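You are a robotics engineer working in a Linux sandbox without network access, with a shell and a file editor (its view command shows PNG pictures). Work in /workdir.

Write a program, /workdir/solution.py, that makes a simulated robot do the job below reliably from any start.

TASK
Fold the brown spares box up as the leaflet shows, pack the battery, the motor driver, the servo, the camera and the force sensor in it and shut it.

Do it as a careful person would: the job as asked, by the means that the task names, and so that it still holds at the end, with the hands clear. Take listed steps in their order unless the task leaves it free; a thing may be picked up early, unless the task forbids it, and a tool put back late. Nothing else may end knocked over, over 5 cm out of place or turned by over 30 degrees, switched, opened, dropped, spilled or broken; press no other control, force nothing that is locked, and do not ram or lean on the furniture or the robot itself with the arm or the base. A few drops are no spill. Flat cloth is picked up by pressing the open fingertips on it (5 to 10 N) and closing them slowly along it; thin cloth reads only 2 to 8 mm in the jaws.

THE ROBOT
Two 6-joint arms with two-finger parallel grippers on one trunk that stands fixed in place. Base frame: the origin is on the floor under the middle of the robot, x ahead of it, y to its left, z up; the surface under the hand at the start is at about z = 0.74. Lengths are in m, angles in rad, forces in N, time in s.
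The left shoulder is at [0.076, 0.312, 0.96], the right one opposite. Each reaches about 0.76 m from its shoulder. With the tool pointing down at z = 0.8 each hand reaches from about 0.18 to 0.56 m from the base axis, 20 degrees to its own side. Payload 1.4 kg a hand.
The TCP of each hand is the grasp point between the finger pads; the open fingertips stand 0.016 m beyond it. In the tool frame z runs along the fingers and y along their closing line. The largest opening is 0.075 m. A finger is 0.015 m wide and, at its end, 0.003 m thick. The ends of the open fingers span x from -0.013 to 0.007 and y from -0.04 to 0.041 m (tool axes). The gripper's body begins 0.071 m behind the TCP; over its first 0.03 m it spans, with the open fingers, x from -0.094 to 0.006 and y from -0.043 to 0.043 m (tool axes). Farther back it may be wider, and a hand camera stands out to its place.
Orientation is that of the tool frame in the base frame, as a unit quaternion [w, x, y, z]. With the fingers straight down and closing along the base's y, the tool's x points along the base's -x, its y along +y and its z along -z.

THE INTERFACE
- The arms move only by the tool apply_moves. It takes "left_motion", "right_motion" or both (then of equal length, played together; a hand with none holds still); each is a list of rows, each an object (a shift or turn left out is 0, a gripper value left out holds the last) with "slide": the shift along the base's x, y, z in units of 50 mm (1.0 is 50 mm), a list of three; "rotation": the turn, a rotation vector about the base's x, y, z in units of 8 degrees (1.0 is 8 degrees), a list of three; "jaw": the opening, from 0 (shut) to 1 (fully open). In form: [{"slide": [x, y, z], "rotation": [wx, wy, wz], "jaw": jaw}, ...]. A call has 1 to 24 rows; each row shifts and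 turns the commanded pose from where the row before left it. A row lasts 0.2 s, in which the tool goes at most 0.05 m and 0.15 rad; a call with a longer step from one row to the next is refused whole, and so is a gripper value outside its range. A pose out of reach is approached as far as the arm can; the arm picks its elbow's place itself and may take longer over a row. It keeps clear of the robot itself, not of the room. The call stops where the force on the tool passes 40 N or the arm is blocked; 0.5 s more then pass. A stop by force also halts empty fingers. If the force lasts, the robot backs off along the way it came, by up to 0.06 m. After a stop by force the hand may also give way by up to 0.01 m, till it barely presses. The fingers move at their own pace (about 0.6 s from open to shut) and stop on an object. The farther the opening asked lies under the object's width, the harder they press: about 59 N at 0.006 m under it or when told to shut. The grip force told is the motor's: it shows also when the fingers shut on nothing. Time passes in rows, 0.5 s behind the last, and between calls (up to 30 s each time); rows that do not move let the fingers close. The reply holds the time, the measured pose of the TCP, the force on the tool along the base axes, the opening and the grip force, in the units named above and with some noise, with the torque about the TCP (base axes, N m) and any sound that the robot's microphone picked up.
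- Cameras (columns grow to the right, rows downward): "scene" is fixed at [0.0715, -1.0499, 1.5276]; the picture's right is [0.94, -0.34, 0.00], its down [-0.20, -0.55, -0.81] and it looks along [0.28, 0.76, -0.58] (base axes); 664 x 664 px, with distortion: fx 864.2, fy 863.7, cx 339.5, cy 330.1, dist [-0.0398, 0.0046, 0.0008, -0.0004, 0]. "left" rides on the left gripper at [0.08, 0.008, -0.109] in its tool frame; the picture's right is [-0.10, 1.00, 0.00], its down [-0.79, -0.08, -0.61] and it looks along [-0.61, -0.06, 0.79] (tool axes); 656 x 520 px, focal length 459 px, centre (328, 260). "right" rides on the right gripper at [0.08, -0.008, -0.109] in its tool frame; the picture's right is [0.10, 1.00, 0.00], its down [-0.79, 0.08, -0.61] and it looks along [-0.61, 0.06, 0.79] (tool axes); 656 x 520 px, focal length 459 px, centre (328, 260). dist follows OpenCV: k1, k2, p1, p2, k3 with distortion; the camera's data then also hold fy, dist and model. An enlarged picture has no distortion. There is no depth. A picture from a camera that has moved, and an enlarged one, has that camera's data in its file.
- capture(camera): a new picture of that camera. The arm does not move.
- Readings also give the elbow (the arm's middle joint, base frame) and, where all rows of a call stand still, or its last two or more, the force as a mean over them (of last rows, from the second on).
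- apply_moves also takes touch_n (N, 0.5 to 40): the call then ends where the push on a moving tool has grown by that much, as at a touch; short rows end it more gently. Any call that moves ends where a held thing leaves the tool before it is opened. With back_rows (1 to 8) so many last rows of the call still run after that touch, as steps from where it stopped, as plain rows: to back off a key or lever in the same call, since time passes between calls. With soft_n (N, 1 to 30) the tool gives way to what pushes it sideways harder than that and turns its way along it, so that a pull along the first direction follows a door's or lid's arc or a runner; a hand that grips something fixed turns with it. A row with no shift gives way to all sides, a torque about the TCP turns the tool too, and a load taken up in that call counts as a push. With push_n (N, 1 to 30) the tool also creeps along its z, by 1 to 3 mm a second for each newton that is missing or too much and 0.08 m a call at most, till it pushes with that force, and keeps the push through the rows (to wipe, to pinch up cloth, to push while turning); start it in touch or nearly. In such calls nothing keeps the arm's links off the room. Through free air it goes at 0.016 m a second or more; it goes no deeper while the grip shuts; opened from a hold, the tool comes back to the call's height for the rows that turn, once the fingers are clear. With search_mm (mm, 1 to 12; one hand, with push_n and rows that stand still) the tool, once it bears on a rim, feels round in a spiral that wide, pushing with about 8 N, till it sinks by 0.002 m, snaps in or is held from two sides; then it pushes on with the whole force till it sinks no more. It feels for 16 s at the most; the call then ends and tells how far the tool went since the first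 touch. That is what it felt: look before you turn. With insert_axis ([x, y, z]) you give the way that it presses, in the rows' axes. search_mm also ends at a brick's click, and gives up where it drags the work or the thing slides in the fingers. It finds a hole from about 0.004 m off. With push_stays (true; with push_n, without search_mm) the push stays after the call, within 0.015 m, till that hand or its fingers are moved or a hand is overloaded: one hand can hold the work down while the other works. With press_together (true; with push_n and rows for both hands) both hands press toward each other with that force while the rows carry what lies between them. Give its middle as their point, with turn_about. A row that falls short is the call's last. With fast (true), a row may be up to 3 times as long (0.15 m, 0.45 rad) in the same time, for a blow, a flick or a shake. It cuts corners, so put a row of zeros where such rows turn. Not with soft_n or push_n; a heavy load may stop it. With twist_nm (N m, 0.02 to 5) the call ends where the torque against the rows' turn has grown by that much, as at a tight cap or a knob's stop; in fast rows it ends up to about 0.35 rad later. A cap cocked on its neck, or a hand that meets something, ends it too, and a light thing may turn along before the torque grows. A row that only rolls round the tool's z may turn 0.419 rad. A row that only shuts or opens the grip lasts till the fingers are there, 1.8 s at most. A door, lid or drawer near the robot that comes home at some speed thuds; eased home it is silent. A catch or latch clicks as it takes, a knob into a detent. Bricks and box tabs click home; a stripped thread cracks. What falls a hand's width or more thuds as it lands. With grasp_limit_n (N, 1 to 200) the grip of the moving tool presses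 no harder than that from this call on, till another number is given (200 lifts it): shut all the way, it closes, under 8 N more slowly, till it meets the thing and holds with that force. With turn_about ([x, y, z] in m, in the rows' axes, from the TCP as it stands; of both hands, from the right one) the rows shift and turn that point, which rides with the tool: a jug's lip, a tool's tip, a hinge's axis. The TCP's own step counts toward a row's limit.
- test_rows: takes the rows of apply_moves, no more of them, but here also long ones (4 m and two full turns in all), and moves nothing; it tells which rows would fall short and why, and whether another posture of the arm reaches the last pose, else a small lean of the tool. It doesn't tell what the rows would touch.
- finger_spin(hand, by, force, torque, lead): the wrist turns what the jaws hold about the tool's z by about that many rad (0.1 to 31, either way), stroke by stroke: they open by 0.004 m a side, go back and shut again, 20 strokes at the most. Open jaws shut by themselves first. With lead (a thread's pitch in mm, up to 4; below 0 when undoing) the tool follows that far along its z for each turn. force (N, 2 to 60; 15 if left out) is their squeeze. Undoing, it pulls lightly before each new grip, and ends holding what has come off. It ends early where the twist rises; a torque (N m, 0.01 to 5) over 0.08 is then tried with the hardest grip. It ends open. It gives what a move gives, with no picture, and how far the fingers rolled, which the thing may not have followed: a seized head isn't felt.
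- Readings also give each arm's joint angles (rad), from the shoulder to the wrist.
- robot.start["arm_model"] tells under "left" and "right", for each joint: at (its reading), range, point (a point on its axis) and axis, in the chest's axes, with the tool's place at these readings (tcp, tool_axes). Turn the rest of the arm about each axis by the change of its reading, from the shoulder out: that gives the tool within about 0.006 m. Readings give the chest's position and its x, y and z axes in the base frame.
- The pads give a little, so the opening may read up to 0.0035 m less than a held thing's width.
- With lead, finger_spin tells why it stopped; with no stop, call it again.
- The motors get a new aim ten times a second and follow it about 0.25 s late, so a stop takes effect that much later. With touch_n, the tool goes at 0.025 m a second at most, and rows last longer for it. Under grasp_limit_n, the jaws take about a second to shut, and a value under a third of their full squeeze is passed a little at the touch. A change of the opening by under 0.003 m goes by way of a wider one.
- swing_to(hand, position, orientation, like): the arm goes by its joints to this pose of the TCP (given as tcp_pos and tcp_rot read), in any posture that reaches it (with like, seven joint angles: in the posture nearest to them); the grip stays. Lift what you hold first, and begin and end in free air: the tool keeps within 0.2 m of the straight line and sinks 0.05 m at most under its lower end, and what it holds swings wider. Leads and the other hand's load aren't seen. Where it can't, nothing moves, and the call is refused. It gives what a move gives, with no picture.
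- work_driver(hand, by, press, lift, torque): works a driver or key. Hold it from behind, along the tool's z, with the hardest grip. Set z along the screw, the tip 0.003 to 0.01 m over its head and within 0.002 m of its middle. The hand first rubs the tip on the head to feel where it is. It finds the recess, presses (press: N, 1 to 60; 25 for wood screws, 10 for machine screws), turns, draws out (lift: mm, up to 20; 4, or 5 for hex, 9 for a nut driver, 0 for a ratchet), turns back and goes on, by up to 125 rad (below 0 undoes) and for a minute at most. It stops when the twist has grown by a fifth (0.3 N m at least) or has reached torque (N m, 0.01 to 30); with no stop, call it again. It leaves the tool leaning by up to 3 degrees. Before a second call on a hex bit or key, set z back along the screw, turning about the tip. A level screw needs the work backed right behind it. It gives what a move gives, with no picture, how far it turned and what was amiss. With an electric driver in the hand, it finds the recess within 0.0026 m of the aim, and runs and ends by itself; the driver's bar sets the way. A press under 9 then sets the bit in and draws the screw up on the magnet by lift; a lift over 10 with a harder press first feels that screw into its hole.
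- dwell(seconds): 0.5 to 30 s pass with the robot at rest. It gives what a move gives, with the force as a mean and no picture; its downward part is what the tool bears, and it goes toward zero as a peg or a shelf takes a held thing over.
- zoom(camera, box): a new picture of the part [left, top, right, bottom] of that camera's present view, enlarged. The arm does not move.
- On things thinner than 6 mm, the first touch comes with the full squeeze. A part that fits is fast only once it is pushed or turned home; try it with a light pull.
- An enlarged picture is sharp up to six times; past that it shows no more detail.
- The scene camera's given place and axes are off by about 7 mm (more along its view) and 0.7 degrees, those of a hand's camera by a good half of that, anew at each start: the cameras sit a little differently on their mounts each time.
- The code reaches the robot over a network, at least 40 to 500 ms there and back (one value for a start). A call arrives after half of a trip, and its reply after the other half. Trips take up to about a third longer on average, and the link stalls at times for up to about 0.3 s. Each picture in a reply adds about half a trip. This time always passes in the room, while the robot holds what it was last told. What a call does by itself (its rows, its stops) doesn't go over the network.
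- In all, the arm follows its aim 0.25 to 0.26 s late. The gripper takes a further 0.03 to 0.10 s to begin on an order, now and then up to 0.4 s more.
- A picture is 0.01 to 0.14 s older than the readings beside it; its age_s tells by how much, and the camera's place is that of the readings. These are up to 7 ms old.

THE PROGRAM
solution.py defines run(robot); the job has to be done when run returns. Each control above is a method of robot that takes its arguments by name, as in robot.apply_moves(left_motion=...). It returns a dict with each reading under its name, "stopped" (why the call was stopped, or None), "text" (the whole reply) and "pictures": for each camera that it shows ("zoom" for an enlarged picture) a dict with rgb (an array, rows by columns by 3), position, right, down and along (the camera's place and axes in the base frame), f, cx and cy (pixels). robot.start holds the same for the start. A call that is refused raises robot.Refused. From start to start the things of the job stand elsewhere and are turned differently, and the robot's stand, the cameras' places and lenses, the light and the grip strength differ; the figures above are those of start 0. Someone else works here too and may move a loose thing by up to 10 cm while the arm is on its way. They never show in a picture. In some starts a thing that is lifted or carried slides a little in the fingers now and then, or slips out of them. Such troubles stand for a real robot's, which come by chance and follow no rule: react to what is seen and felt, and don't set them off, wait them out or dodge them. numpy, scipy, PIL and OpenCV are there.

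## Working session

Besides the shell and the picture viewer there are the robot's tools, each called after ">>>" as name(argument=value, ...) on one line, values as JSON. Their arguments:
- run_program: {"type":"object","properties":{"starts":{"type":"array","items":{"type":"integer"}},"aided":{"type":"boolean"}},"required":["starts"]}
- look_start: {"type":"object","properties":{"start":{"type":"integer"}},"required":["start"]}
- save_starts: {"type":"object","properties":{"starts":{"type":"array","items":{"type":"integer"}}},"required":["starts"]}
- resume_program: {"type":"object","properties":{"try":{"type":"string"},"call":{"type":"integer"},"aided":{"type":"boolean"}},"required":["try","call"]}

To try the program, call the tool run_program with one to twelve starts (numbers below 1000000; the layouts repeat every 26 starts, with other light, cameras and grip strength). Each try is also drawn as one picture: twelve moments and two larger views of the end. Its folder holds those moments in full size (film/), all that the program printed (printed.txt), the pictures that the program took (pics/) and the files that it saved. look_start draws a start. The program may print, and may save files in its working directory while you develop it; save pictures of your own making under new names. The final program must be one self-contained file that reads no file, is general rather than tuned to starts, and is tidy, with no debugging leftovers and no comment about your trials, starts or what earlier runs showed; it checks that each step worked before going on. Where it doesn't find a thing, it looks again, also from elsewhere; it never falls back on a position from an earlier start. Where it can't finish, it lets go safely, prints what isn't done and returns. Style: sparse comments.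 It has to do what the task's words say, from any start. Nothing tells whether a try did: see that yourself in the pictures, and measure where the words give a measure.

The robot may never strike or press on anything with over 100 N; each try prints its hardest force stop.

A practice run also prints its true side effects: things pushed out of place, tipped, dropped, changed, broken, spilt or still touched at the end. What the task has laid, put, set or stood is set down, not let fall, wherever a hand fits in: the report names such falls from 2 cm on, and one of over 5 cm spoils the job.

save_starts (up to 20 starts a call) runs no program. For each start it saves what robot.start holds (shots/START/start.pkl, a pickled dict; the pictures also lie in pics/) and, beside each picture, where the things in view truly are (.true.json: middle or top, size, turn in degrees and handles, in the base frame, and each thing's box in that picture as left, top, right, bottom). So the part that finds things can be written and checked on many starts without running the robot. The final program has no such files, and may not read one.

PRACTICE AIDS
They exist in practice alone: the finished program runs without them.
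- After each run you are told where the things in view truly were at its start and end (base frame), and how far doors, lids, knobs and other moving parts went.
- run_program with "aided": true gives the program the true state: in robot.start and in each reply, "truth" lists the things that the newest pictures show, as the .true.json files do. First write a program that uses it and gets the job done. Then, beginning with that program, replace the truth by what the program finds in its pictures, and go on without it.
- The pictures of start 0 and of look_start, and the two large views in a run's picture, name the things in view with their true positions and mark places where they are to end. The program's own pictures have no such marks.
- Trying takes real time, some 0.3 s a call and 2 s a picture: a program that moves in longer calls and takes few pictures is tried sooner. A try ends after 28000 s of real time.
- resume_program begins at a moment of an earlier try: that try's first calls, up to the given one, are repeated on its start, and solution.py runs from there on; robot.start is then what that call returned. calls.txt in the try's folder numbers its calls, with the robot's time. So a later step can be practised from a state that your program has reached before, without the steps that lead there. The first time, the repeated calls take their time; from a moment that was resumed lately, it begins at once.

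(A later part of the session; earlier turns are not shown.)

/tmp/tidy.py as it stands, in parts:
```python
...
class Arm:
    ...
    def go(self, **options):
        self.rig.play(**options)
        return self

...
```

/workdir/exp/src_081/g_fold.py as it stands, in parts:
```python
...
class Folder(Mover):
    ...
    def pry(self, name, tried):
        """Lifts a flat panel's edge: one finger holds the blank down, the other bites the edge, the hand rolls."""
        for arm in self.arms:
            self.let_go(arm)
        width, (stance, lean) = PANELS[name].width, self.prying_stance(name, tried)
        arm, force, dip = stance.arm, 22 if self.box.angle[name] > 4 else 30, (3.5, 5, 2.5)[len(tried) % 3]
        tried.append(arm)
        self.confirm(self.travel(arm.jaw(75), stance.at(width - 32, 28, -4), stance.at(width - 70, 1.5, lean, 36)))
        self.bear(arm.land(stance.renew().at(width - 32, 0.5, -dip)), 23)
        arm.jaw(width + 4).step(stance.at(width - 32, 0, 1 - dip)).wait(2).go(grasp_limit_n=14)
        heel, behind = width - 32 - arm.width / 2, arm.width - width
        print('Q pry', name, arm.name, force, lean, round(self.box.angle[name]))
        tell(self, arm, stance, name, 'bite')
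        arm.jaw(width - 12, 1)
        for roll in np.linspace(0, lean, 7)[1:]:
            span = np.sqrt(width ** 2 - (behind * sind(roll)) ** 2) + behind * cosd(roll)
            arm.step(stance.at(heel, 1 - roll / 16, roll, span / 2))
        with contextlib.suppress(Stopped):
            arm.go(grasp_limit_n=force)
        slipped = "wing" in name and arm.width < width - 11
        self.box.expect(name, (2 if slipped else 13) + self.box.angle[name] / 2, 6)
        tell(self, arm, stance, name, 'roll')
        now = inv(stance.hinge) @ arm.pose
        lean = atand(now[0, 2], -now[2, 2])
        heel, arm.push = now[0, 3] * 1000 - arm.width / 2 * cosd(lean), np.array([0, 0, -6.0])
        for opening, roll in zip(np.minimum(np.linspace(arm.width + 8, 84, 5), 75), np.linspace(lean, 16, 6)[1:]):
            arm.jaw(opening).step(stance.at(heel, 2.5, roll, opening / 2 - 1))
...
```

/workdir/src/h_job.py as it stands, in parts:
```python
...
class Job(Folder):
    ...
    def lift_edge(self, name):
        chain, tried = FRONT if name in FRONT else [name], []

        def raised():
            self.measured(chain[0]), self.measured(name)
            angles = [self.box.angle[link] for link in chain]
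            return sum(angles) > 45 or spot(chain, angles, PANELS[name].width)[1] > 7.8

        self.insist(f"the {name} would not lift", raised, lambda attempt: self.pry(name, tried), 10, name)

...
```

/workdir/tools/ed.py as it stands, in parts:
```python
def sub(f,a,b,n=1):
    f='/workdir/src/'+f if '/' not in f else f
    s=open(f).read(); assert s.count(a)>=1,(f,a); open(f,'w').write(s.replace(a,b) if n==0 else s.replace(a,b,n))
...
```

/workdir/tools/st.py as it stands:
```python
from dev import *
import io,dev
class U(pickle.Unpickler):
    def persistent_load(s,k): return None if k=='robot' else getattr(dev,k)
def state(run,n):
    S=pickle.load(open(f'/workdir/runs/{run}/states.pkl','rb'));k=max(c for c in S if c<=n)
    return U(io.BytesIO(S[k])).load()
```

```bash
cd /workdir && cat src/e_bench.py && sed -n 1,187p src/g_fold.py
```

```text
# The bench: what is where, how to get about without touching it, and how to look at it.

BODY = np.array([(-1, -0.4, 0.8), (0.173, 0.4, 0.873)])
LOOKOUTS = [(0.27, 0.3, 0, 0), (0.37, 0.28, -65, 0), (0.42, 0.28, 0, 24), (0.36, 0.28, 80, 0), (0.24, 0.3, 100, 12),
            (0.47, 0.28, 80, 12), (0.47, 0.28, 0, 24), (0.47, 0.2, 0, 24), (0.36, 0.28, -100, 0), (0.24, 0.3, -60, 24),
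            (0.29, 0.2, -80, 0), (0.27, 0.17, 0, 0), (0.33, 0.2, 110, 0)]
PART_GRIP = 30


def off_block(balls, block):
    outside = np.maximum(block[0] - balls[:, :3], balls[:, :3] - block[1])
    return (np.linalg.norm(np.maximum(outside, 0), axis=1) + np.minimum(outside.max(1), 0) - balls[:, 3]).min()


def as_balls(points, radius):
    return np.insert(np.reshape(points, (-1, 3)), 3, radius, axis=1)


def tilted(pose, toward, deg):
    """The pose with the hand leaning about the tip toward a heading."""
    return frame((rz(toward) @ ry(deg) @ rz(-toward) @ pose)[:3, :3], pose[:3, 3])


def height(pose):
    return (pose[2, 3] - TABLE) * 1000


class Sighting:
    """What a fitted view tells about its arm's errors."""

    def __init__(self, view, box):
        self.arm, self.tcp, self.opening, self.covariance = view.arm, view.tcp, view.opening, view.covariance
        self.centre, self.focal, self.in_box = view.centre, view.focal, inv(box.pose) @ view.pose
        self.tips = [view.fingertip(guess) if view.opening > 45 else None for guess in self.arm.tip_pixels(view, self.arm.errors)]


class Bench:
    def __init__(self, robot):
        self.rig = Rig(robot)
        self.left, self.right = self.arms = self.rig.arms
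        self.parts = [kind(name) for name, kind in KINDS.items()]
        self.box, self.edge, self.lost, self.blocks, self.alarms = None, None, False, [], []

    def clearance(self, arm, pose, opening=None, cloud=None, other=True):
        balls = arm.balls(pose, opening)
        believed = arm.balls(arm.believed(pose), opening)
        gaps = [off_block(believed, BODY), *(off_block(balls, block) for block in self.blocks)]
        gaps += [apart(balls, part.balls()) for part in self.parts if part.lying]
        gaps += [z - radius - TABLE for _, _, z, radius in balls[balls[:, 3] > 0.016]]
        if cloud is not None:
            gaps += [apart(balls, as_balls(cloud, 0.003))]
        if other:
            mate = self.rig.other(arm)
            gaps += [apart(believed, mate.balls(mate.believed(mate.goal))) - 0.02]
        return min(gaps)

    def standing(self, later=()):
        cloud = np.unique(np.r_[self.box.cloud(), self.box.cloud(later)], axis=0)
        return np.r_[cloud[cloud[:, 2] > TABLE + 0.008], [(0, 0, 0)]]

    def possible(self, arm, pose, opening, other=True, cloud=None):
        other = other and self.rig.other(arm).push.any()
        return arm.slack(pose) > 1.5 and self.clearance(arm, pose, opening, cloud, other) > 0.003

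    def over_bench(self, pose, opening):
        return pose[0, 3] - abs(pose[0, 1]) * opening / 2000 > self.edge + 0.025

    def within_reach(self, arm, pose):
        shoulder = atand(0.3 * arm.side - pose[1, 3], 0.06 - pose[0, 3])
        leans = [tilted(pose, shoulder, lean) for lean in (0, 8, 16, -8, 24, -16, 32, 40, 50, 60, 75)]
        return max(leans, key=lambda leaning: min(arm.slack(leaning), 2))

    def route(self, arm, goal):
        """The lowest way to the goal that keeps clear, and by how much it fails to. Near its ends it may be as tight as they are."""
        cloud = self.box.cloud() if self.box else None
        tight = [(end, self.clearance(arm, end, cloud=cloud) - 0.002) for end in (arm.goal, goal)]

        def lack(pose):
            wanted = min(0.014, *(room + 0.06 * np.linalg.norm(gap(end, pose) * (1, 1, 1, 0.1, 0.1, 0.1)) for end, room in tight))
            return max(0, wanted - self.clearance(arm, pose, cloud=cloud))

        routes = []
        detours = ((0, 0, False), (0, 0, True), (60, 0, False), (-20, 100, True), (50, 100, False))
        for (ahead, aside, straight), floor in itertools.product(detours, (0, 50, 80, 110, 150, 200, 250)):
            ends = [arm.posture(self.within_reach(arm, mm(ahead, aside * arm.side, max(0, floor - height(pose))) @ pose))
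                    for pose in (arm.goal, goal)]
            way = np.array([arm.placed(q) for q in np.linspace(*ends, 2 + int(np.abs(ends[1] - ends[0]).max() / 6))])
            if straight:
                way[:, :3, 3] = np.linspace(way[0, :3, 3], way[-1, :3, 3], len(way))
            way = [*way, goal]
            checked = way + [blend(arm.goal, way[0], 0.5), blend(way[-2], goal, 0.5)]
            routes.append((max(map(lack, checked)), way))
            if routes[-1][0] < 0.001:
                break
        return min(routes, key=lambda route: route[0])

    def travel(self, arm, goal, *later):
        """Queues the way to the goal. The other hand first makes room for it and for the later poses."""
        lack, way = self.route(arm, goal)
        mate = self.rig.other(arm)
        if not mate.push.any() and min(apart(arm.balls(pose), mate.balls(mate.goal)) for pose in (*way, *later)) < 0.06:
            self.park(mate).go()
            lack, way = self.route(arm, goal)
        if lack > 0.012:
            raise OutOfReach(f"no clear way for the {arm.name} hand")
        return arm.to(*way, speed=0.23)

    def park(self, arm):
        places = [on_table(0.3, y * arm.side) @ mm(z=z) @ DOWN for y, z in ((0.37, 200), (0.35, 260))]
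        place = max(places, key=lambda pose: min(0.01, self.clearance(arm, pose, other=False)))
        return arm.to(*self.route(arm, self.within_reach(arm, place))[1], speed=0.23)

    def glance(self, arm):
        """Ends the queued motion, takes a picture and notes the parts that it shows."""
        self.rig.play()
        arm.resync()
        view = arm.view()
        view.parts = []
        for part in self.parts:
            misfit, pose, size = part.sought(view)
            if misfit < 1.9 and part not in (self.left.load, self.right.load):
                part.pose, part.size, part.lying = pose, size, True
                view.parts.append(part)
        for balls in [part.balls() for part in self.parts if part.lying] + [arm.cargo(arm.pose)]:
            view.hide(balls)
        return view

    def look(self, arm, spread=0.012, swing=4, least=0.52):
        """Also updates the box and the hand's place from the picture."""
        view = self.glance(arm)
        self.lost = not self.box.track(view, spread, swing, least)
        if not self.lost:
            arm.trust(view)
        return view

    def confirm(self, arm):
        """Looks just before a touch and gives the step up if the box is not where it was planned for."""
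        before = self.box.pose
        # Being back at the place of an alarm means that the box had not moved and that the view from here is poor.
        poor = any(np.linalg.norm(gap(place, arm.goal)[:3]) < 0.012 for place in self.alarms)
        self.look(arm, least=0.35 if poor else 0.52)
        moved, self.lost = gap(before, self.box.pose), self.lost and not poor
        if self.lost or np.linalg.norm(moved[:3]) > 0.018 or abs(moved[5]) > 0.1:
            self.lost, self.alarms = True, [*self.alarms[-2:], arm.goal]
            raise Stopped("the box has moved")

    def vantage(self, arm, point, above, tried, across):
        """Cost and pose of the handiest new place from which the hand's camera shows the point, not looking across."""
        shoulder, now = atand(0.3 * arm.side - point[1], 0.06 - point[0]), arm.posture(arm.goal)
        poses = [(lean, tilted(shift(*point), shoulder, lean) @ rz(yaw) @ mm(-0.9 * above, 0, above) @ DOWN)
                 for yaw in range(0, 360, 20) for lean in (0, 12, 24, 36)]
        costs = [lean + np.abs(arm.posture(pose) - now).max() / 3 + 60 * abs(pose[:3, 0] @ across)
                 + sum(80 * max(0, pose[:3, 0] @ old[:3, 0]) ** 3 for old in tried) for lean, pose in poses]
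        cloud = self.box.cloud()
        for i in np.argsort(costs):
            if height(poses[i][1]) > 45 and self.possible(arm, poses[i][1], 75, cloud=cloud + (0, 0, 0.012)):
                return costs[i], poses[i][1]
        return np.inf, None

    def face(self, point, above, tried, across=(0, 0, 0)):
        """Brings a free hand's camera to bear on the point, from another side than those tried."""
        offers = [(*self.vantage(arm, point, above, tried, across), arm) for arm in self.arms if not arm.load]
        _, pose, arm = min(offers, key=lambda offer: offer[0] + 100 * offer[2].push.any())
        if pose is None:
            raise Failed("no camera can be brought there")
        tried.append(pose)
        self.let_go(arm)
        return self.travel(arm, pose).jaw(75, 1)

    def let_go(self, arm):
        if arm.push.any():
            arm.to(mm(z=40) @ arm.goal).go()

    def measured(self, name="base"):
        """The angle of a crease, after as many looks as it takes to see it."""
        box, tried = self.box, []
        while self.lost or name in box.unseen and len(tried) < 5:
            if len(tried) == 7:
                raise Failed("the box is not to be seen")
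            if len(tried) >= 2 and name in box.unseen:
                box.doubt[name] = 30
            if self.lost:
                self.find_again(self.face(box.middle("base"), 130, tried), 0.52 - 0.03 * max(0, len(tried) - 2))
            else:
                self.look(self.face(box.middle(name), 75, tried, across=box.hinge(name)[:3, 0] * ("ear" not in name)))
        box.unseen.discard(name)
        return box.angle[name]

    def scene(self):
        view = View(self.rig.robot.capture(camera="scene")["pictures"]["scene"])
        view.hide(np.concatenate([arm.balls(arm.pose) for arm in self.arms]) + (0, 0, 0, 0.01))
        return view

    def find_again(self, arm, least):
        view = self.look(arm, 0.03, 8, least)
        if self.lost:
            self.box.place_roughly([view, view, self.scene()])
            self.lost = not self.box.track(view, 0.04, 8, 0.62)

    def way_apart(self, arm):
        """A step in mm away from the other arm, if that is close."""
        mine, theirs = (hand.balls(hand.read() @ TIP) for hand in (arm, self.rig.other(arm)))
        room, step = min(((np.linalg.norm(a[:3] - b[:3]) - a[3] - b[3], a[:3] - b[:3]) for a in mine for b in theirs), key=lambda pair: pair[0])
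        return (15 * unit(step) + (0, 5 * arm.side, 0)) * (room < 0.015)

    def back_off(self):
        self.lost = True
        for attempt in range(4):
            ways = {arm: self.way_apart(arm) * (1 + attempt) for arm in self.arms}
            for arm in self.arms:
                rise = max((80 if arm.load else 120) - height(arm.goal), 25 * (height(arm.goal) < 125)) * (attempt != 2)
                clear = self.within_reach(arm, mm(*ways[arm][:2], rise) @ arm.goal)
                # Springy card follows the opening fingers, so they open all the way before they rise far.
                arm.jaw(0 if arm.load else arm.width + 22, 1).to(blend(arm.goal, clear, 0.12), speed=0.1)
                arm.jaw(0 if arm.load else 75, 3).to(clear, speed=0.1)
            with contextlib.suppress(Stopped):
                self.rig.play()
                if attempt != 2:
                    break
        for arm in self.arms:
            arm.resync()
            if arm.load and arm.width < 12:
                arm.load.pose, arm.load = on_table(*arm.pose[:2, 3]), None
            arm.wait(1).go(grasp_limit_n=PART_GRIP if arm.load else 200)

    def overlook(self, x, y, yaw, lean):
        for arm in self.arms:
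            pose = tilted(on_table(x, y * arm.side, yaw * arm.side) @ mm(z=215) @ DOWN, 180, lean)
            lack, way = self.route(arm.jaw(0 if arm.load else 75), self.within_reach(arm, pose))
            if lack < 0.01 and self.possible(arm, way[-1], 75):
                arm.to(*way, speed=0.23)
        return [self.glance(arm) for arm in self.arms]

    def search(self, parts):
        for lookout in LOOKOUTS[2:] + LOOKOUTS[:2]:
            if not all(part.lying for part in parts):
                self.overlook(*lookout)
        for part in parts:
            if not part.lying:
                raise Failed(f"the {part.name} is not to be seen")

    def spot_blank(self):
        scene, views = self.scene(), self.overlook(*LOOKOUTS[0])
        for lookout in LOOKOUTS[1:]:
            views += self.overlook(*lookout)
            rough = find_blank([scene, *views])
            for pose in (rough, rough @ mm(y=145) @ rz(180)):
                due, found = np.sum([fit_blank(view, pose)[1:] for view in views], axis=0)
                if found > 0.55 * due + 100:
                    return pose, views
        raise Failed("the blank is not to be seen")

    def survey(self):
        pose, views = self.spot_blank()
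        x, y, _ = apply(pose, (0, 0.07, 0))
        for ahead, z, yaw, lean, opening in ((-0.06, 90, 0, -10, 75), (0, 120, 75, 12, 52), (0, 110, -75, -5, 75)):
            for arm in self.arms:
                place = on_table(np.clip(x, 0.39, 0.45) + ahead, np.clip(y, -0.05, 0.08) + 0.15 * arm.side - 0.03 * sind(yaw))
                arm.jaw(opening).to(self.within_reach(arm, place @ mm(z=z) @ rx(lean) @ rz(yaw) @ DOWN), speed=0.23)
            views += [self.glance(arm) for arm in self.arms]
        self.box = Box(self.calibrate(pose, views))
        for part in self.parts:
            part.pose = None
            misfit, pose, size = min((part.sought(view) for view in views), key=lambda match: match[0])
            part.lying = misfit < 1.9
            if part.lying:
                part.pose, part.size = pose, size
        self.search(self.parts)
        nearest = min(part.pose[0, 3] for part in self.parts)
        self.edge = near_edge(views, min(nearest - 0.01, x)) or min(nearest - 0.04, self.box.cloud()[:, 0].min() + 0.025)

    def calibrate(self, pose, views):
        """Finds the arms' errors from views of the flat blank, and returns its true pose."""
        for closeness in ((), (0.02, 3, (15, 10, 6, 4, 3, 3))):
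            good = []
            for view in views:
                box, due, found = fit_blank(view, pose, *closeness)
                if found > max(60, 0.8 * due):
                    good.append(Sighting(view, box))
            if min(sum(view.arm is arm for view in good) for arm in self.arms) < 2:
                raise Stopped("the blank's edges are not to be seen")
            pose = self.rig.calibrate(pose, good)
        for view in views:
            view.free[3:-3, 3:-3] = True
            view.arm.aim(view)
        return pose


# Folding.

BACK = ("back wall", "lid", "flap")
FRONT_HOLDS = [(abs(x) / 5 + y / 4, x, y) for x in (-30, 0, 30) for y in (42, 55)]


def spot(names, angles, radius, off=0.0):
    """A place on the last of a chain of panels, or off its outer face, in the frame of the first crease."""
    lengths, slopes = [*(PANELS[name].width for name in names[:-1]), radius], np.cumsum(angles)
    return lengths @ cosd(slopes) + off * sind(slopes[-1]), lengths @ sind(slopes) - off * cosd(slopes[-1])


class Stance:
    """A hand with its jaws across a crease. Places are in mm in the crease's frame; a positive lean is inward."""

    def __init__(self, box, arm, name, along, flip, sway):
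        self.box, self.arm, self.name, self.along = box, arm, name, -along * np.sign(flip)
        self.grip = rx(sway) @ rz(flip) @ DOWN
        self.cost, self.flip = 0.25 * abs(sway) + 0.06 * abs(along), flip
        self.renew()

    def renew(self):
        self.hinge = self.box.hinge(self.name)
        return self

    def at(self, x, z, lean, beside=0.0):
        return self.hinge @ mm(x, self.along, z) @ ry(-lean) @ mm(beside) @ self.grip

    def finger(self):
        """Where the outer fingertip has got to."""
        tip = inv(self.hinge) @ self.arm.pose
        return (tip[:3, 3] * 1000 + tip[:3, 1] * np.sign(tip[0, 1]) * self.arm.width / 2)[::2]


class Sweep:
    """The outer finger leads a raised edge up with its pad, on which it hardly slides, and pushes the panel over with its tip."""

    def __init__(self, stance, lean, width, start, centre):
        self.stance, self.arm, self.lean, self.width, self.start, self.centre = stance, stance.arm, lean, width, start, centre
        self.cost, self.off, self.give = stance.cost - lean / 3, np.interp(start, (10, 45), (9, 16)), 1.0
        if "wing" in stance.name:
            self.cost += (25 + stance.along * PANELS[stance.name].hinge[1, 1]) / 4

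    def at(self, angle, off=0.0, above=0.0):
        """The opening and the pose for that angle of the panel."""
        depth = np.interp(angle, (45, 90), (min(1 + self.width * sind(self.start), 12), 12))
        opening = 75 if above else np.interp(angle, (50, 95), (75, 24))
        x = self.centre[0] + (self.width - depth * (angle > 90)) * cosd(angle) + 1.5 * sind(angle) + off
        z = self.centre[1] + self.width * sind(angle) - depth * sind(max(angle, 90)) + 1.5 + above
        return opening, self.stance.at(x, z, np.interp(angle, (85, 125), (-4, self.lean)), -opening / 2)

    def way(self, end):
        return [self.at(self.start, self.off, 30), self.at(self.start), self.at(90), self.at(end), self.at(90, 40, 35)]

    def push(self, angle, newtons):
        return self.give * newtons * self.stance.hinge[:3, :3] @ (-sind(max(angle, 90)), 0, cosd(max(angle, 90)))

    def reached(self):
        x, z = self.stance.finger()
        return 90 - atand(x - self.centre[0], z - self.centre[1])

    def move(self, angle, newtons=0.0, behind=0.0):
        opening, pose = self.at(angle)
        return self.arm.jaw(opening).to(pose, speed=0.049, push=self.push(angle - behind, newtons))

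    def rise(self):
        arm, (opening, beside) = self.arm, self.at(self.start, self.off)
        arm.jaw(opening).land(beside)
        self.move(self.start, np.interp(self.start, (25, 45), (7, 2))).wait(2)
        for angle in np.linspace(self.start, 95, 2 + int((95 - self.start) / 7))[1:]:
            arm.push = self.push(90, max(np.interp(angle, (35, 60), (7, 2)), np.interp(angle - self.start, (0, 45), (2, 6))))
            opening, pose = self.at(angle)
            arm.jaw(opening).step(pose)
        arm.go()

    def over(self, end):
        """The soft wrist lags sideways, so each step starts from where the tip has got to."""
        for _ in range(7):
            angle = min(end, max(self.reached(), 85) + 24)
            self.move(angle, 7, 6).go()
            if self.reached() > end - 9:
                break


class Folder(Mover):
    def nearer(self, end):
        """The hand on the side of the lid (1) or of the front wall (-1)."""
        return self.left if end * self.box.pose[1, 1] > 0 else self.right

    def stances(self, name, arms, sways, places=None):
        places = places or ((14,) if "wall" in name else (0, -25, 25) if "wing" in name else (0, -25, 25, -50, 50))
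        stances = [Stance(self.box, arm, name, *rest) for arm in arms for rest in itertools.product(places, (90, -90), sways)]
        return sorted(stances, key=lambda stance: stance.cost)

    def bear(self, arm, newtons):
        """Presses down until the reading shows about that force."""
        (arm if arm.push.any() else arm.press(0.6 * newtons)).go()
        for _ in range(4):
            lack = newtons - arm.force[2]
            if -7 < lack < 4:
                break
            more = np.clip(0.7 * lack - arm.push[2], 0.3 * newtons, 1.5 * newtons) / -arm.push[2]
            arm.to(arm.goal, speed=0.05, push=more * arm.push).go()

    def holds(self, spots):
        """Cost, hand, place and opening for the ways to pin the blank at one of the spots. No place means staying put."""
        styles = [*((0.2 * abs(lean), 75, ry(lean)) for lean in (0, -15, 15, -30, 30)), (4, 0, rx(0)), (12, 0, rx(20)), (12, 0, rx(-20))]
        for arm, (cost, x, y) in itertools.product(self.arms, spots):
            point = (self.box.pose @ mm(x, y))[:3, 3]
            if arm.push.any() and np.linalg.norm(point - arm.goal[:3, 3]) < 0.025:
                yield -25, arm, None, arm.opening
            for yaw, (extra, opening, lean) in itertools.product(range(0, 360, 30), styles):
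                yield cost + extra - 60 * arm.side * point[1], arm, mm(x, y, 3) @ rz(yaw) @ lean @ DOWN, opening

    def hold_for(self, ways, spots, later=()):
        """Picks one of the ways (cost, hand, openings and poses), pins the blank with the other hand and returns the way's number."""
        def swept(worker):
            for number, (cost, arm, way) in enumerate(ways):
                if arm is worker and all(self.possible(arm, pose, opening, other=False) for opening, pose in way):
                    yield cost, np.concatenate([arm.balls(arm.believed(pose), opening) for opening, pose in way]), number

        beside = {self.rig.other(worker): list(itertools.islice(swept(worker), 14)) for worker in self.arms}
        standing, least, best = self.standing(later), np.inf, None
        for cost, arm, place, opening in sorted(self.holds(spots), key=lambda hold: hold[0]):
            rivals = [way for way in beside[arm] if cost + way[0] < least]
            pose = arm.goal if place is None else self.box.pose @ place
            if rivals and self.over_bench(pose, opening) and arm.slack(pose) > 2:
                bulk = arm.balls(arm.believed(pose), opening)
                bulk = np.r_[bulk, bulk[-16:] + (0, 0, 0.04, 0)]
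                total, number = min((cost + extra + 2000 * max(0, 0.034 - apart(bulk, balls)), number) for extra, balls, number in rivals)
                if total < least and all(self.possible(arm, mm(z=z) @ pose, opening + 10, False, standing) for z in (0, 40)):
                    least, best = total, (number, arm, place, opening)
                    near = min(apart(bulk, balls) for _, balls, n in rivals if n == number)
        if best is None:
            raise OutOfReach("the hands cannot both reach the blank")
        number, holder, place, opening = best
        print('hold', holder.name, number, f'{near:.3f} {ways[number][0]:.0f} {least:.0f}', opening if place is not None else None)
        if place is not None:
            for arm in self.arms:
                self.let_go(arm)
            self.confirm(self.travel(holder.jaw(opening), mm(z=40) @ self.box.pose @ place))
            self.bear(holder.land(self.box.pose @ place), 22)
        return number

    def drag_grip(self, arm, end, places):
        standing = self.standing()
        for _, x, y, yaw, lean in sorted((abs(lean) + 0.1 * np.hypot(x, y - places[0]), x, y, yaw, lean) for x, y, yaw, lean
                                         in itertools.product((0, -45, 45), places, range(0, 360, 30), (0, -15, 15, -30, 30))):
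            grip = mm(x, y, 3) @ rz(yaw) @ ry(lean) @ DOWN
            poses = [mm(z=z) @ pose @ grip for pose in (self.box.pose, end) for z in (0, 40)]
            if all(self.over_bench(pose, 75) and arm.slack(pose) > 6 and self.possible(arm, pose, 75) for pose in poses):
                if self.possible(arm, poses[0], 85, cloud=standing):
                    return grip
        return None

    def drag(self, goal):
        """Slides the blank toward the goal under lightly pressed fingertips; turning it takes both hands."""
        box, off = self.box, gap(self.box.pose, goal)
        for arm in self.arms:
            self.let_go(arm)
        teams = [{self.nearer(1): (240, 275, 210), self.nearer(-1): (-45, -20)}] * int(abs(off[5]) > 0.07)
        for team, share in itertools.product(teams + [{arm: (60, 0, 120, 200)} for arm in self.arms], (1, 0.5)):
            end = nudged(box.pose, share * off * (1, 1, 0, 0, 0, len(team) - 1))
            grips = {arm: self.drag_grip(arm, end, places) for arm, places in team.items()}
            if all(grip is not None for grip in grips.values()):
                break
        else:
            raise Failed("the blank is out of reach")
        for arm, grip in grips.items():
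            self.confirm(self.travel(arm.jaw(75), mm(z=40) @ box.pose @ grip, end @ grip))
            arm.land(box.pose @ grip).press(7).go()
        self.lost = True
        aims = {arm: end @ inv(box.pose) @ arm.pose for arm in team}
        for _ in range(3):
            for arm, grip in grips.items():
                lag = gap(arm.pose, aims[arm])[:2]
                arm.to(end @ grip, speed=0.08, push=arm.push + np.r_[200 * lag / max(1, np.linalg.norm(lag) / 0.012), 0])
            self.rig.play()
            lags = np.array([gap(arm.pose, aims[arm])[:2] for arm in team])
            box.pose = shift(*-lags.mean(0)) @ end
            if np.abs(lags).max() < 0.006:
                break
        for arm in team:
            here = shift(*gap(arm.goal, arm.pose)[:2]) @ arm.goal
            arm.to(here).to(self.within_reach(arm, mm(z=90) @ here))
        self.look(arm, 0.03, 8)
```

```bash
cd /workdir && cat tools/prys.py; for n in 'inner wall' 'flap' 'left wing' 'right wing' 'left side'; do echo "== $n"; grep -a -c "Q pry $n" runs/08[01]_*/log.txt | cut -d: -f2 | tr '\n' ' '; echo; done; echo "== right side";grep -a -c "Q pry right side" runs/08[01]_*/log.txt | cut -d: -f2 | tr '\n' ' '
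```

```text
import sys;sys.path.insert(0,'tools')
from st import *
np.set_printoptions(precision=0,suppress=True,linewidth=200)
for f in sorted(sum((glob.glob(f'runs/{g}/log.txt') for g in sys.argv[2:]),[])):
    ls=open(f,errors='ignore').read().split('\n');run=f[5:-8];k=collections=0
    L=None
    for i,l in enumerate(ls):
        if re.match('Q pry '+sys.argv[1],l):
            L=L or pickle.load(open(f'runs/{run}/log.pkl','rb'))
            n=int(re.match(r'#(\d+)',ls[i-1])[1]);h=l.split()[-4]
            q=[x for x in ls[i+1:i+12] if x.startswith(('Q bite','Q roll','Q rest'))][:3]
            b=state(run,n);a=getattr(b,h)
            j=max(m for m in range(n) if L[m][0]=='capture')
            print(run[2]+run[9:],h[0],(3.5,5,2.5)[k%3],f"x{b.box.pose[0,3]*1e3:.0f}",a.posture(a.goal)[[0,2,5]],'|',' | '.join(x[7:] for x in q[:2]),'!' if 'limit' in ls[i+2] else '',f"b{a.bias*1e3}");k+=1
== inner wall
0 0 1 1 1 1 0 0 2 2 2 1 2 1 0 1 2 2 2 1 1 1 2 1 
== flap
0 0 1 1 1 1 0 0 1 1 2 1 1 1 0 1 1 2 1 1 1 1 1 1 
== left wing
0 0 1 2 1 2 0 0 2 1 1 3 3 1 0 1 2 2 3 3 1 1 1 1 
== right wing
0 0 1 1 2 1 0 0 1 1 1 2 1 2 0 1 2 1 1 1 2 1 2 2 
== left side
0 0 1 1 1 1 0 0 2 1 1 1 2 1 0 1 1 1 1 1 1 1 2 1 
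== right side
0 0 1 3 3 1 0 0 5 1 1 2 9 1 0 1 1 1 5 1 1 1 6 1 
```

```bash
cd /workdir && sed -n 278,524p src/g_fold.py
```

```text
    def fold_ear(self, name, short, seconds):
        """Leads the ear round with one finger until it is that short of its side wall, which the other finger backs."""
        box, end, side = self.box, 1 if "back" in name else -1, PANELS[name].parent
        arm, slope, start = self.nearer(end), box.angle[side], min(box.angle[name], 90) - 36
        bow = [(7 + 38 * cosd(a), 42 * sind(a)) for a in (start, *np.linspace(start + 25, 110, 5))] + [(-26, 33, 1)]

        def place(lean, flip, sway, out, inward, backing=9, slope=slope):
            opening = max(0, inward + backing)
            x, z = spot([side], [slope], 28, -inward)
            hinge = box.pose @ mm(y=end * (83.3 + out)) @ inv(box.pose) @ box.hinge(side)
            return opening, hinge @ mm(x, 0, z) @ ry(max(0, out) / 4 - lean) @ mm(opening / 2) @ rx(sway) @ rz(flip) @ DOWN

        def lead(way):
            for (before, last), (opening, pose) in zip(way, way[1:]):
                arm.jaw((before + opening) / 2).step(blend(last, pose, 0.5)).jaw(opening).step(pose)
            return arm

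        # A finger's slanting flank may face the ear only if the hand sways well away from it.
        away = end * (1 if "left" in name else -1)
        styles = sorted((0.5 * abs(lean) + abs(sway - 26), slope - 90 + lean, flip * away, sway * away) for lean in (0, 8, 16, 24, -8)
                        for flip, sways in ((90, (27, 33)), (-90, (26, 20, 32, 10))) for sway in sways)
        points = ((35, bow[0]), (0, bow[0]), (0, bow[-1]), (0, (-28, 0)))
        ways = [(cost, arm, [(40, mm(z=z) @ place(*style, *point)[1]) for z, point in points]) for cost, *style in styles]
        _, *style = styles[self.hold_for(ways, [(0.05 * y, x, -end * y) for x in (-35, 0, 35) for y in (30, 115, 160)])]
        round_about = [place(*style, *point) for point in bow]
        self.travel(arm.jaw(0), mm(z=35) @ round_about[0][1]).jaw(round_about[0][0]).to(round_about[0][1], speed=0.12).go()
        box.expect(name, 92 - short, 8)
        lead(round_about).go()
        arm.jaw(short and short + 6).to(place(*style, -28, short + 6, 0)[1]).wait(int(seconds / ROW)).go(grasp_limit_n=12)
        lead([(arm.width, arm.goal), *(place(*style, *point[:2], 2, 87) for point in bow[:-4:-1])])
        arm.to(self.within_reach(arm, mm(z=50) @ arm.goal)).go(grasp_limit_n=200)

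    def curl_front(self, angle):
        """Creases the inner wall over, then takes it between the fingers and starts the front wall up by it."""
        box, arm = self.box, self.nearer(-1)
        now = [box.angle[name] for name in FRONT]
        top, edge = spot(FRONT[:1], now[:1], 48), spot(FRONT, now, 46)
        x, z = np.subtract(edge, top)
        sweep = self.sweep("front wall", [arm], now[0] + angle, FRONT_HOLDS, np.hypot(x, z), atand(z, x), top)
        sweep.over(now[0] + angle)
        stance = sweep.stance
        tell(self, arm, stance, "front wall", f'over {angle:.0f}')
        box.expect_all(FRONT, (23, 4, 56), (8, 0.1, 10))
        arm.to(stance.at(top[0] - 7, top[1] + 35, 12), speed=0.06).jaw(0, 3).go()
        for angle in np.linspace(now[0], 60, 4)[1:]:
            push = 3 * stance.hinge[:3, :3] @ (-sind(angle), 0, cosd(angle))
            arm.to(self.within_reach(arm, stance.at(48 * cosd(angle) - 7, 48 * sind(angle) + 35, 12)), speed=0.049, push=push)
        arm.wait(2).go()
        arm.to(stance.at(34, 62, 4), speed=0.06).jaw(75, 2).to(self.within_reach(arm, stance.at(15, 100, -8)))
        self.look(arm)

    def roll_front(self):
        """Raises the front wall with one finger behind it, the other reaching over the bent inner wall."""
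        box, arm = self.box, self.nearer(-1)
        now = [box.angle[name] for name in FRONT]
        (x, z), start = np.max([spot(FRONT[:1], now[:1], 48), spot(FRONT, now, 46)], axis=0), now[0] - 12
        above, stances = (x + 12, z + 5, -40, -37.5), self.stances("front wall", [arm], (0, -10, 10), (66,))
        ways = [(stance.cost, arm, [(60, stance.at(*place)) for place in (above, (38, 8, -46, -37.5), (3, 43, -56, -30), (-20, 40, 0))]
                 + [(10, self.on_ridge(stance))]) for stance in stances]
        stance = stances[self.hold_for(ways, FRONT_HOLDS)]
        self.confirm(self.travel(arm.jaw(75), stance.at(*above)))
        turn = stance.renew().hinge[:3, :3]
        box.expect_all(FRONT, (48, *now[1:]), (6, 0.1, 8))
        arm.to(stance.at(x + 12, 37 * sind(start) + 14, -46, -37.5), speed=0.09)
        for angle, lean in zip(np.linspace(start, 90, 5), (-46, -46, -47, -51, -56)):
            push = 3 * (angle > start) * turn @ (-sind(angle), 0, cosd(angle))
            arm.to(stance.at(*spot(FRONT[:1], [angle], max(39, 25 + angle / 5), 3), lean, -37.5), speed=0.049, push=push).go()
        for z in (44, 46, 48):
            for newtons in (4.5, 6.5):
                arm.jaw(75).to(stance.at(3, z, -56, -37.5), speed=0.049, push=newtons * turn @ (-1, 0, 0.5)).wait(1).go()
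                if stance.finger()[0] < 5:
                    break
            for _ in range(3):
                # Under this limit the jaws shut slowly; the hand follows so that the outer finger stays put.
                arm.jaw(42).to(stance.at(3, z, -56, -max(42, arm.width - 13) / 2), speed=0.008, push=-4 * turn[:, 0]).wait(1).go(grasp_limit_n=12)
                if arm.width < 47:
                    return self.tuck_front(stance)
        raise Stopped("the jaws catch the inner wall's edge")

    def on_ridge(self, stance):
        """Astride the front wall and swayed so far that the gripper's rail lies on the wall top."""
        return Stance(self.box, stance.arm, stance.name, abs(stance.along), stance.flip, -25 * np.sign(stance.flip)).at(-2, 8, 1)

    def tuck_front(self, stance):
        """Works the inner wall down over the ears, easing off to let them slip forward, until the tabs click home."""
        arm, clicks, outward, last, stuck = stance.arm, self.rig.clicks, stance.hinge[:3, 0], 0, 1
        for _ in range(18):
            x, _, z = (inv(stance.hinge) @ arm.pose)[:3, 3] * 1000
            dip = np.degrees(np.arcsin(np.clip((51 - z) / 36, -1, 1)))
            if arm.width > arm.opening + 4:
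                arm.jaw(75, 3).go()
                raise Stopped("the jaws catch the inner wall's edge")
            if dip > 35:
                break
            stuck += z > last - 1.5
            if z <= last - 1.5:
                opening, last = 9 + 34 * cosd(dip + 14), z
                arm.jaw(opening).to(stance.at(3, min(z - 11, 40), 0, -opening / 2), speed=0.04, push=(0, 0, -5)).go()
            elif stuck % 2:
                # A front wall that leans in bars the side walls' way, so it is drawn back under load.
                arm.to(stance.at(x + 9, z - 7, 0), speed=0.015, push=3 * outward + (0, 0, -4)).go()
                last = np.inf
            else:
                arm.jaw(47).to(stance.at(3, 40, -40, -23.5), speed=0.08, push=-2 * outward).go(grasp_limit_n=200)
                last = np.inf
        else:
            raise Stopped("the inner wall sticks on the ears")
        self.box.expect_all(FRONT, (50, 30, 66), (6, 0.1, 15))
        for _ in range(3):
            # The fingertip strokes downward as it closes, which draws the wall top over.
            for x in np.arange(-6.5, 4 - min(arm.opening, 32), -3.2)[::-1]:
                z = 49.5 - np.sqrt((46 + x / 3) ** 2 - (x + 7) ** 2)
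                arm.to(stance.at(x, z, 1, 1.5 - x / 2), speed=0.04, push=(0, 0, -8)).jaw(3 - x, 1)
            arm.wait(1).go()
            arm.contact = RAIL
            for newtons in (0, 12, 20, 27):
                if self.rig.clicks < clicks + 2 and arm.force[2] < 29 and arm.width < 16:
                    arm.to(self.on_ridge(stance), speed=0.05, push=(0, 0, -newtons)).wait(1).go()
            arm.to(stance.at(-2, 10, 0)).go()
            arm.contact = TIP
            if self.rig.clicks > clicks:
                break
            arm.jaw(28).to(stance.at(-10, 24, 0)).go()
        if self.rig.clicks > clicks:
            self.box.lock()
        arm.jaw(30, 1).to(stance.at(-3.5, 18, 0)).wait(1).jaw(75).to(stance.at(-20, 24, 0))
        arm.to(self.within_reach(arm, stance.at(-15, 95, 0))).go()
        self.let_go(self.rig.other(arm))
        self.park(self.rig.other(arm))
        self.look(arm)

    def raise_back(self):
        """Swings the back wall up by the flap, keeping the lid taut so that only the lower crease gives."""
        box, arm = self.box, self.nearer(1)

        def on_flap():
            now = [box.angle[name] for name in BACK]
            lean = np.clip(sum(now) - 90, -20, 15)
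            return *spot(BACK, (*now[:2], lean + 90 - sum(now[:2])), 20), lean

        def raised(angle):
            lean = min(angle, angle / 10 + 18) - 20
            return *spot(BACK, (angle, 4, lean + 86 - angle), 20 + angle / 40), lean

        stances = self.stances("back wall", [arm], (0, -10, 10, -20, 20, -30, 30))
        ways = [(stance.cost, arm, [(20, stance.at(*place)) for place in (on_flap(), *map(raised, (50, 75, 93)))]) for stance in stances]
        spots = [(abs(x) / 5 - y / 4, x, y) for x in (-30, 0, 30) for y in (0, -18, -36)]
        stance = stances[self.hold_for(ways, spots, {"back wall": 90, "lid": 8, "flap": 10})]
        self.confirm(self.travel(arm.jaw(75), mm(z=45) @ stance.renew().at(*on_flap())))
        arm.jaw(50).to(stance.renew().at(*on_flap()), speed=0.1).jaw(0, 3).go()
        angles = np.arange(93, box.angle["back wall"] + box.angle["lid"] + 3, -12)[::-1]
        box.expect_all(BACK, (36, 0, 37), (8, 3, 8))
        for angle in angles:
            arm.to(stance.at(*raised(angle)), speed=0.09, push=4 * stance.hinge[:3, :3] @ (cosd(angle), 0, sind(angle))).go()
        self.rig.rest(1)
        arm.to(*(stance.at(*raised(angle)) for angle in (78, 60)), stance.at(*on_flap())).jaw(75, 3).go()
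        arm.to(self.within_reach(arm, mm(z=50) @ arm.goal)).go()
        self.let_go(self.rig.other(arm))

    def stance_for(self, name, arm, places, opening):
        for stance in self.stances(name, [arm], (0, -10, 10, -20, 20)):
            if all(self.possible(arm, stance.at(*place), opening) for place in places):
                return stance
        raise OutOfReach("the lid is out of reach")

    def shut(self):
        box, now = self.box, [self.box.angle[name] for name in BACK[:2]]

        def on_lid(wall, lid, radius, off, opening=0):
            return opening, (*spot(BACK[:2], np.maximum((wall, lid), now), radius, off), -45, opening / 2)

        if now[1] < 25:
            way = [on_lid(0, 0, 172, 38), on_lid(0, 0, 140, 12), on_lid(52, 4, 132, 3), on_lid(66, 8, 110, 3), on_lid(70, 8, 56, 3, 45),
                   on_lid(90, 12, 54, 3, 62), on_lid(90, 32, 52, 3, 62)]
        else:
            # A lid that is creased already is pushed at its root, or its wings would come down on the ears.
            way = [on_lid(0, 0, 60, 50), on_lid(0, 0, 10, 10), on_lid(75, 0, 10, 3, 20), (34, (9, 38, -45, -17))]
        way.append((62, (12, 36, -45, -31)))
        front = self.stance_for("front wall", self.nearer(-1), [(5, 0, -42), (30, 97, 0), (-34, 65, -36), (-28, 133, 0)], 0)
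        back = self.stance_for("back wall", self.nearer(1), [*(place for _, place in way), (-3, 35, -16, -31)], 62)
        stop, arm = front.arm, back.arm
        self.travel(arm.jaw(0), back.at(*way[0][1])).go()
        self.confirm(self.travel(stop.jaw(75), front.at(45, 90, -25)))
        try:
            self.bring_lid(front.renew(), back.renew(), way[1:])
            self.tuck_flap(front.renew(), back.renew())
        except Stopped:
            # The lid springs back, so the hand has to leave the way it came.
            box.expect_all(BACK, (47, 45, box.angle["flap"]), (4, 20, 15))
            stop.jaw(stop.width + 15, 1).to(self.within_reach(stop, front.at(45, max(height(stop.goal), 90), -25)), speed=0.1)
            arm.to(back.at(50, 70, -45), speed=0.1).jaw(0).to(self.within_reach(arm, back.at(205, 110, -45))).go()
            raise

    def bring_lid(self, front, back, way):
        """One hand stops the box while the other brings the lid over, eases the wings in and stays astride the crease."""
        box, stop, arm, forward = self.box, front.arm, back.arm, front.hinge[:3, 0]
        self.bear(stop.jaw(0).to(front.at(30, 40, -42)).land(front.at(5, -0.5, -42)), 16)
        box.expect_all(BACK, (87, 71, box.angle["flap"]), (2, 6, 4))
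        for opening, place in way:
            arm.jaw(opening).to(back.at(*place), speed=0.06, push=2 * forward).go()
        arm.to(back.at(-2, 35, -38, -31), speed=0.05, push=2 * forward).go()
        arm.to(back.at(-2, 35, -15, -31), speed=0.05, push=2 * forward + (0, 0, -3)).wait(3).go()
        arm.to(back.at(-1, 35, -38, -31), speed=0.05, push=forward + (0, 0, -2)).go()
        self.look(stop.to(front.at(14, 10, -42), front.at(48, 45, -30), front.at(40, 130, -25)))
        if self.lost or box.angle["back wall"] + box.angle["lid"] < 146:
            raise Stopped("the lid would not come down")

    def tuck_flap(self, front, back):
        """Creases the flap by its edge, then takes the lid's corner between the fingers and leads the flap in."""
        box, arm, stay, forward = self.box, front.arm, back.arm, front.hinge[:3, 0]
        lid, flap = box.angle["lid"] + box.angle["back wall"] - 87, min(box.angle["flap"], 62)

        def at_edge(lid, flap, off=0):
            x, z = spot(BACK, (87, lid, flap), 40)
            return front.at(off - 168 - x, z - 9, min(0, 20 - 0.42 * flap))

        def astride(lid, flap, above, off=2):
            (x, z), (flap_x, flap_z) = spot(BACK[:2], (87, lid), 137, above), spot(BACK, (87, lid, flap), 21, off)
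            arm.jaw(np.hypot(flap_x - x, flap_z - z))
            return front.at(-173 - (x + flap_x) / 2, (z + flap_z) / 2, atand(flap_z - z, x - flap_x))

        def lean_on(pose, newtons, down=0.0):
            stay.to(stay.goal, push=(1 + newtons / 3) * forward + (0, 0, -2))
            arm.to(pose, speed=0.05, push=-newtons * (forward + (0, 0, down))).go()

        arm.to(at_edge(lid, flap, 14)).go()
        box.expect("flap", 62, 15)
        for *angles, newtons in ((lid, flap, 0), ((lid + 72) / 2, (flap + 80) / 2, 1.5), (72, 85, 3), (72, 110, 4), (71, 135, 5)):
            lean_on(at_edge(*angles), newtons)
        stay.wait(5).to(stay.goal, push=forward + (0, 0, -2))
        arm.wait(4).to(at_edge(72, 85, 5), at_edge(70, 55, 10), front.at(15, 130, -15)).go()
        lid = min(lid, 77)
        arm.to(mm(z=20) @ astride(lid, 62, 8, 12)).to(astride(lid, 62, 8, 12)).go()
        box.expect("lid", 71, 8)
        for *place, newtons in ((lid, 62, 7, 0), (71, 88, 6, 3), (71, 116, 4, 5), (77, 116, 2, 5), (84, 106, 2, 5)):
            lean_on(astride(*place), newtons, 0.4)
        if height(arm.pose) > height(arm.goal) + 9:
            raise Stopped("the flap sits on the front wall")
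        stay.to(stay.goal, push=forward + (0, 0, -2))
        for lid, opening, lean in ((84, 45, -20), (87, 60, -10), (92.5, 60, -10)):
            x, z = spot(BACK[:2], (87, lid), 137, 2)
            arm.jaw(opening).to(front.at(-173 - x, z, lean, opening / 2), speed=0.05, push=(0, 0, -3)).go()
        stay.to(back.at(8, 60, -38, -31), back.at(25, 110, -30)).go()
        box.expect_all(BACK[1:], (91, 88), (6, 2))
        self.look(arm.jaw(75).to(self.within_reach(arm, front.at(20, 140, -15))))
```

```bash
cd /workdir && python3 - <<'E'
import sys;sys.path.insert(0,'tools')
from ed import *
sub('g_fold.py',"""        arm, force, dip = stance.arm, 22 if self.box.angle[name] > 4 else 30, (3.5, 5, 2.5)[len(tried) % 3]
""","""        arm, force = stance.arm, 22 if self.box.angle[name] > 4 else 30
        dip = ((2.5, 3.5, 2) if "side" in name else (3.5, 5, 2.5))[len(tried) % 3]
""")
sub('g_fold.py',"arm.go(grasp_limit_n=force)","arm.go(prying=arm, grasp_limit_n=force)")
sub('h_job.py',"self.pry(name, tried), 10, name)","self.pry(name, tried), 16, name)")
E
./mk main && cat tools/tidy.py
```

```text
import glob,re,sys
parts=[open(f).read().strip('\n') for f in sorted(glob.glob('/workdir/src/[a-y]_*.py'))]
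out=[]
for l in '\n\n\n'.join(parts).split('\n'):
    s=l.strip()
    if s.startswith(("print('","tell(self","near = min(","view.score =")): continue
    l=l.replace(' as e:',':').replace('view = self.look(arm.jaw(75, 1))','self.look(arm.jaw(75, 1))')
    out.append(l)
t=re.sub(r'\n{4,}','\n\n\n','\n'.join(out))+'\n'
compile(t,'solution.py','exec')
open(sys.argv[1] if len(sys.argv)>1 else '/workdir/solution.py','w').write(t)
```

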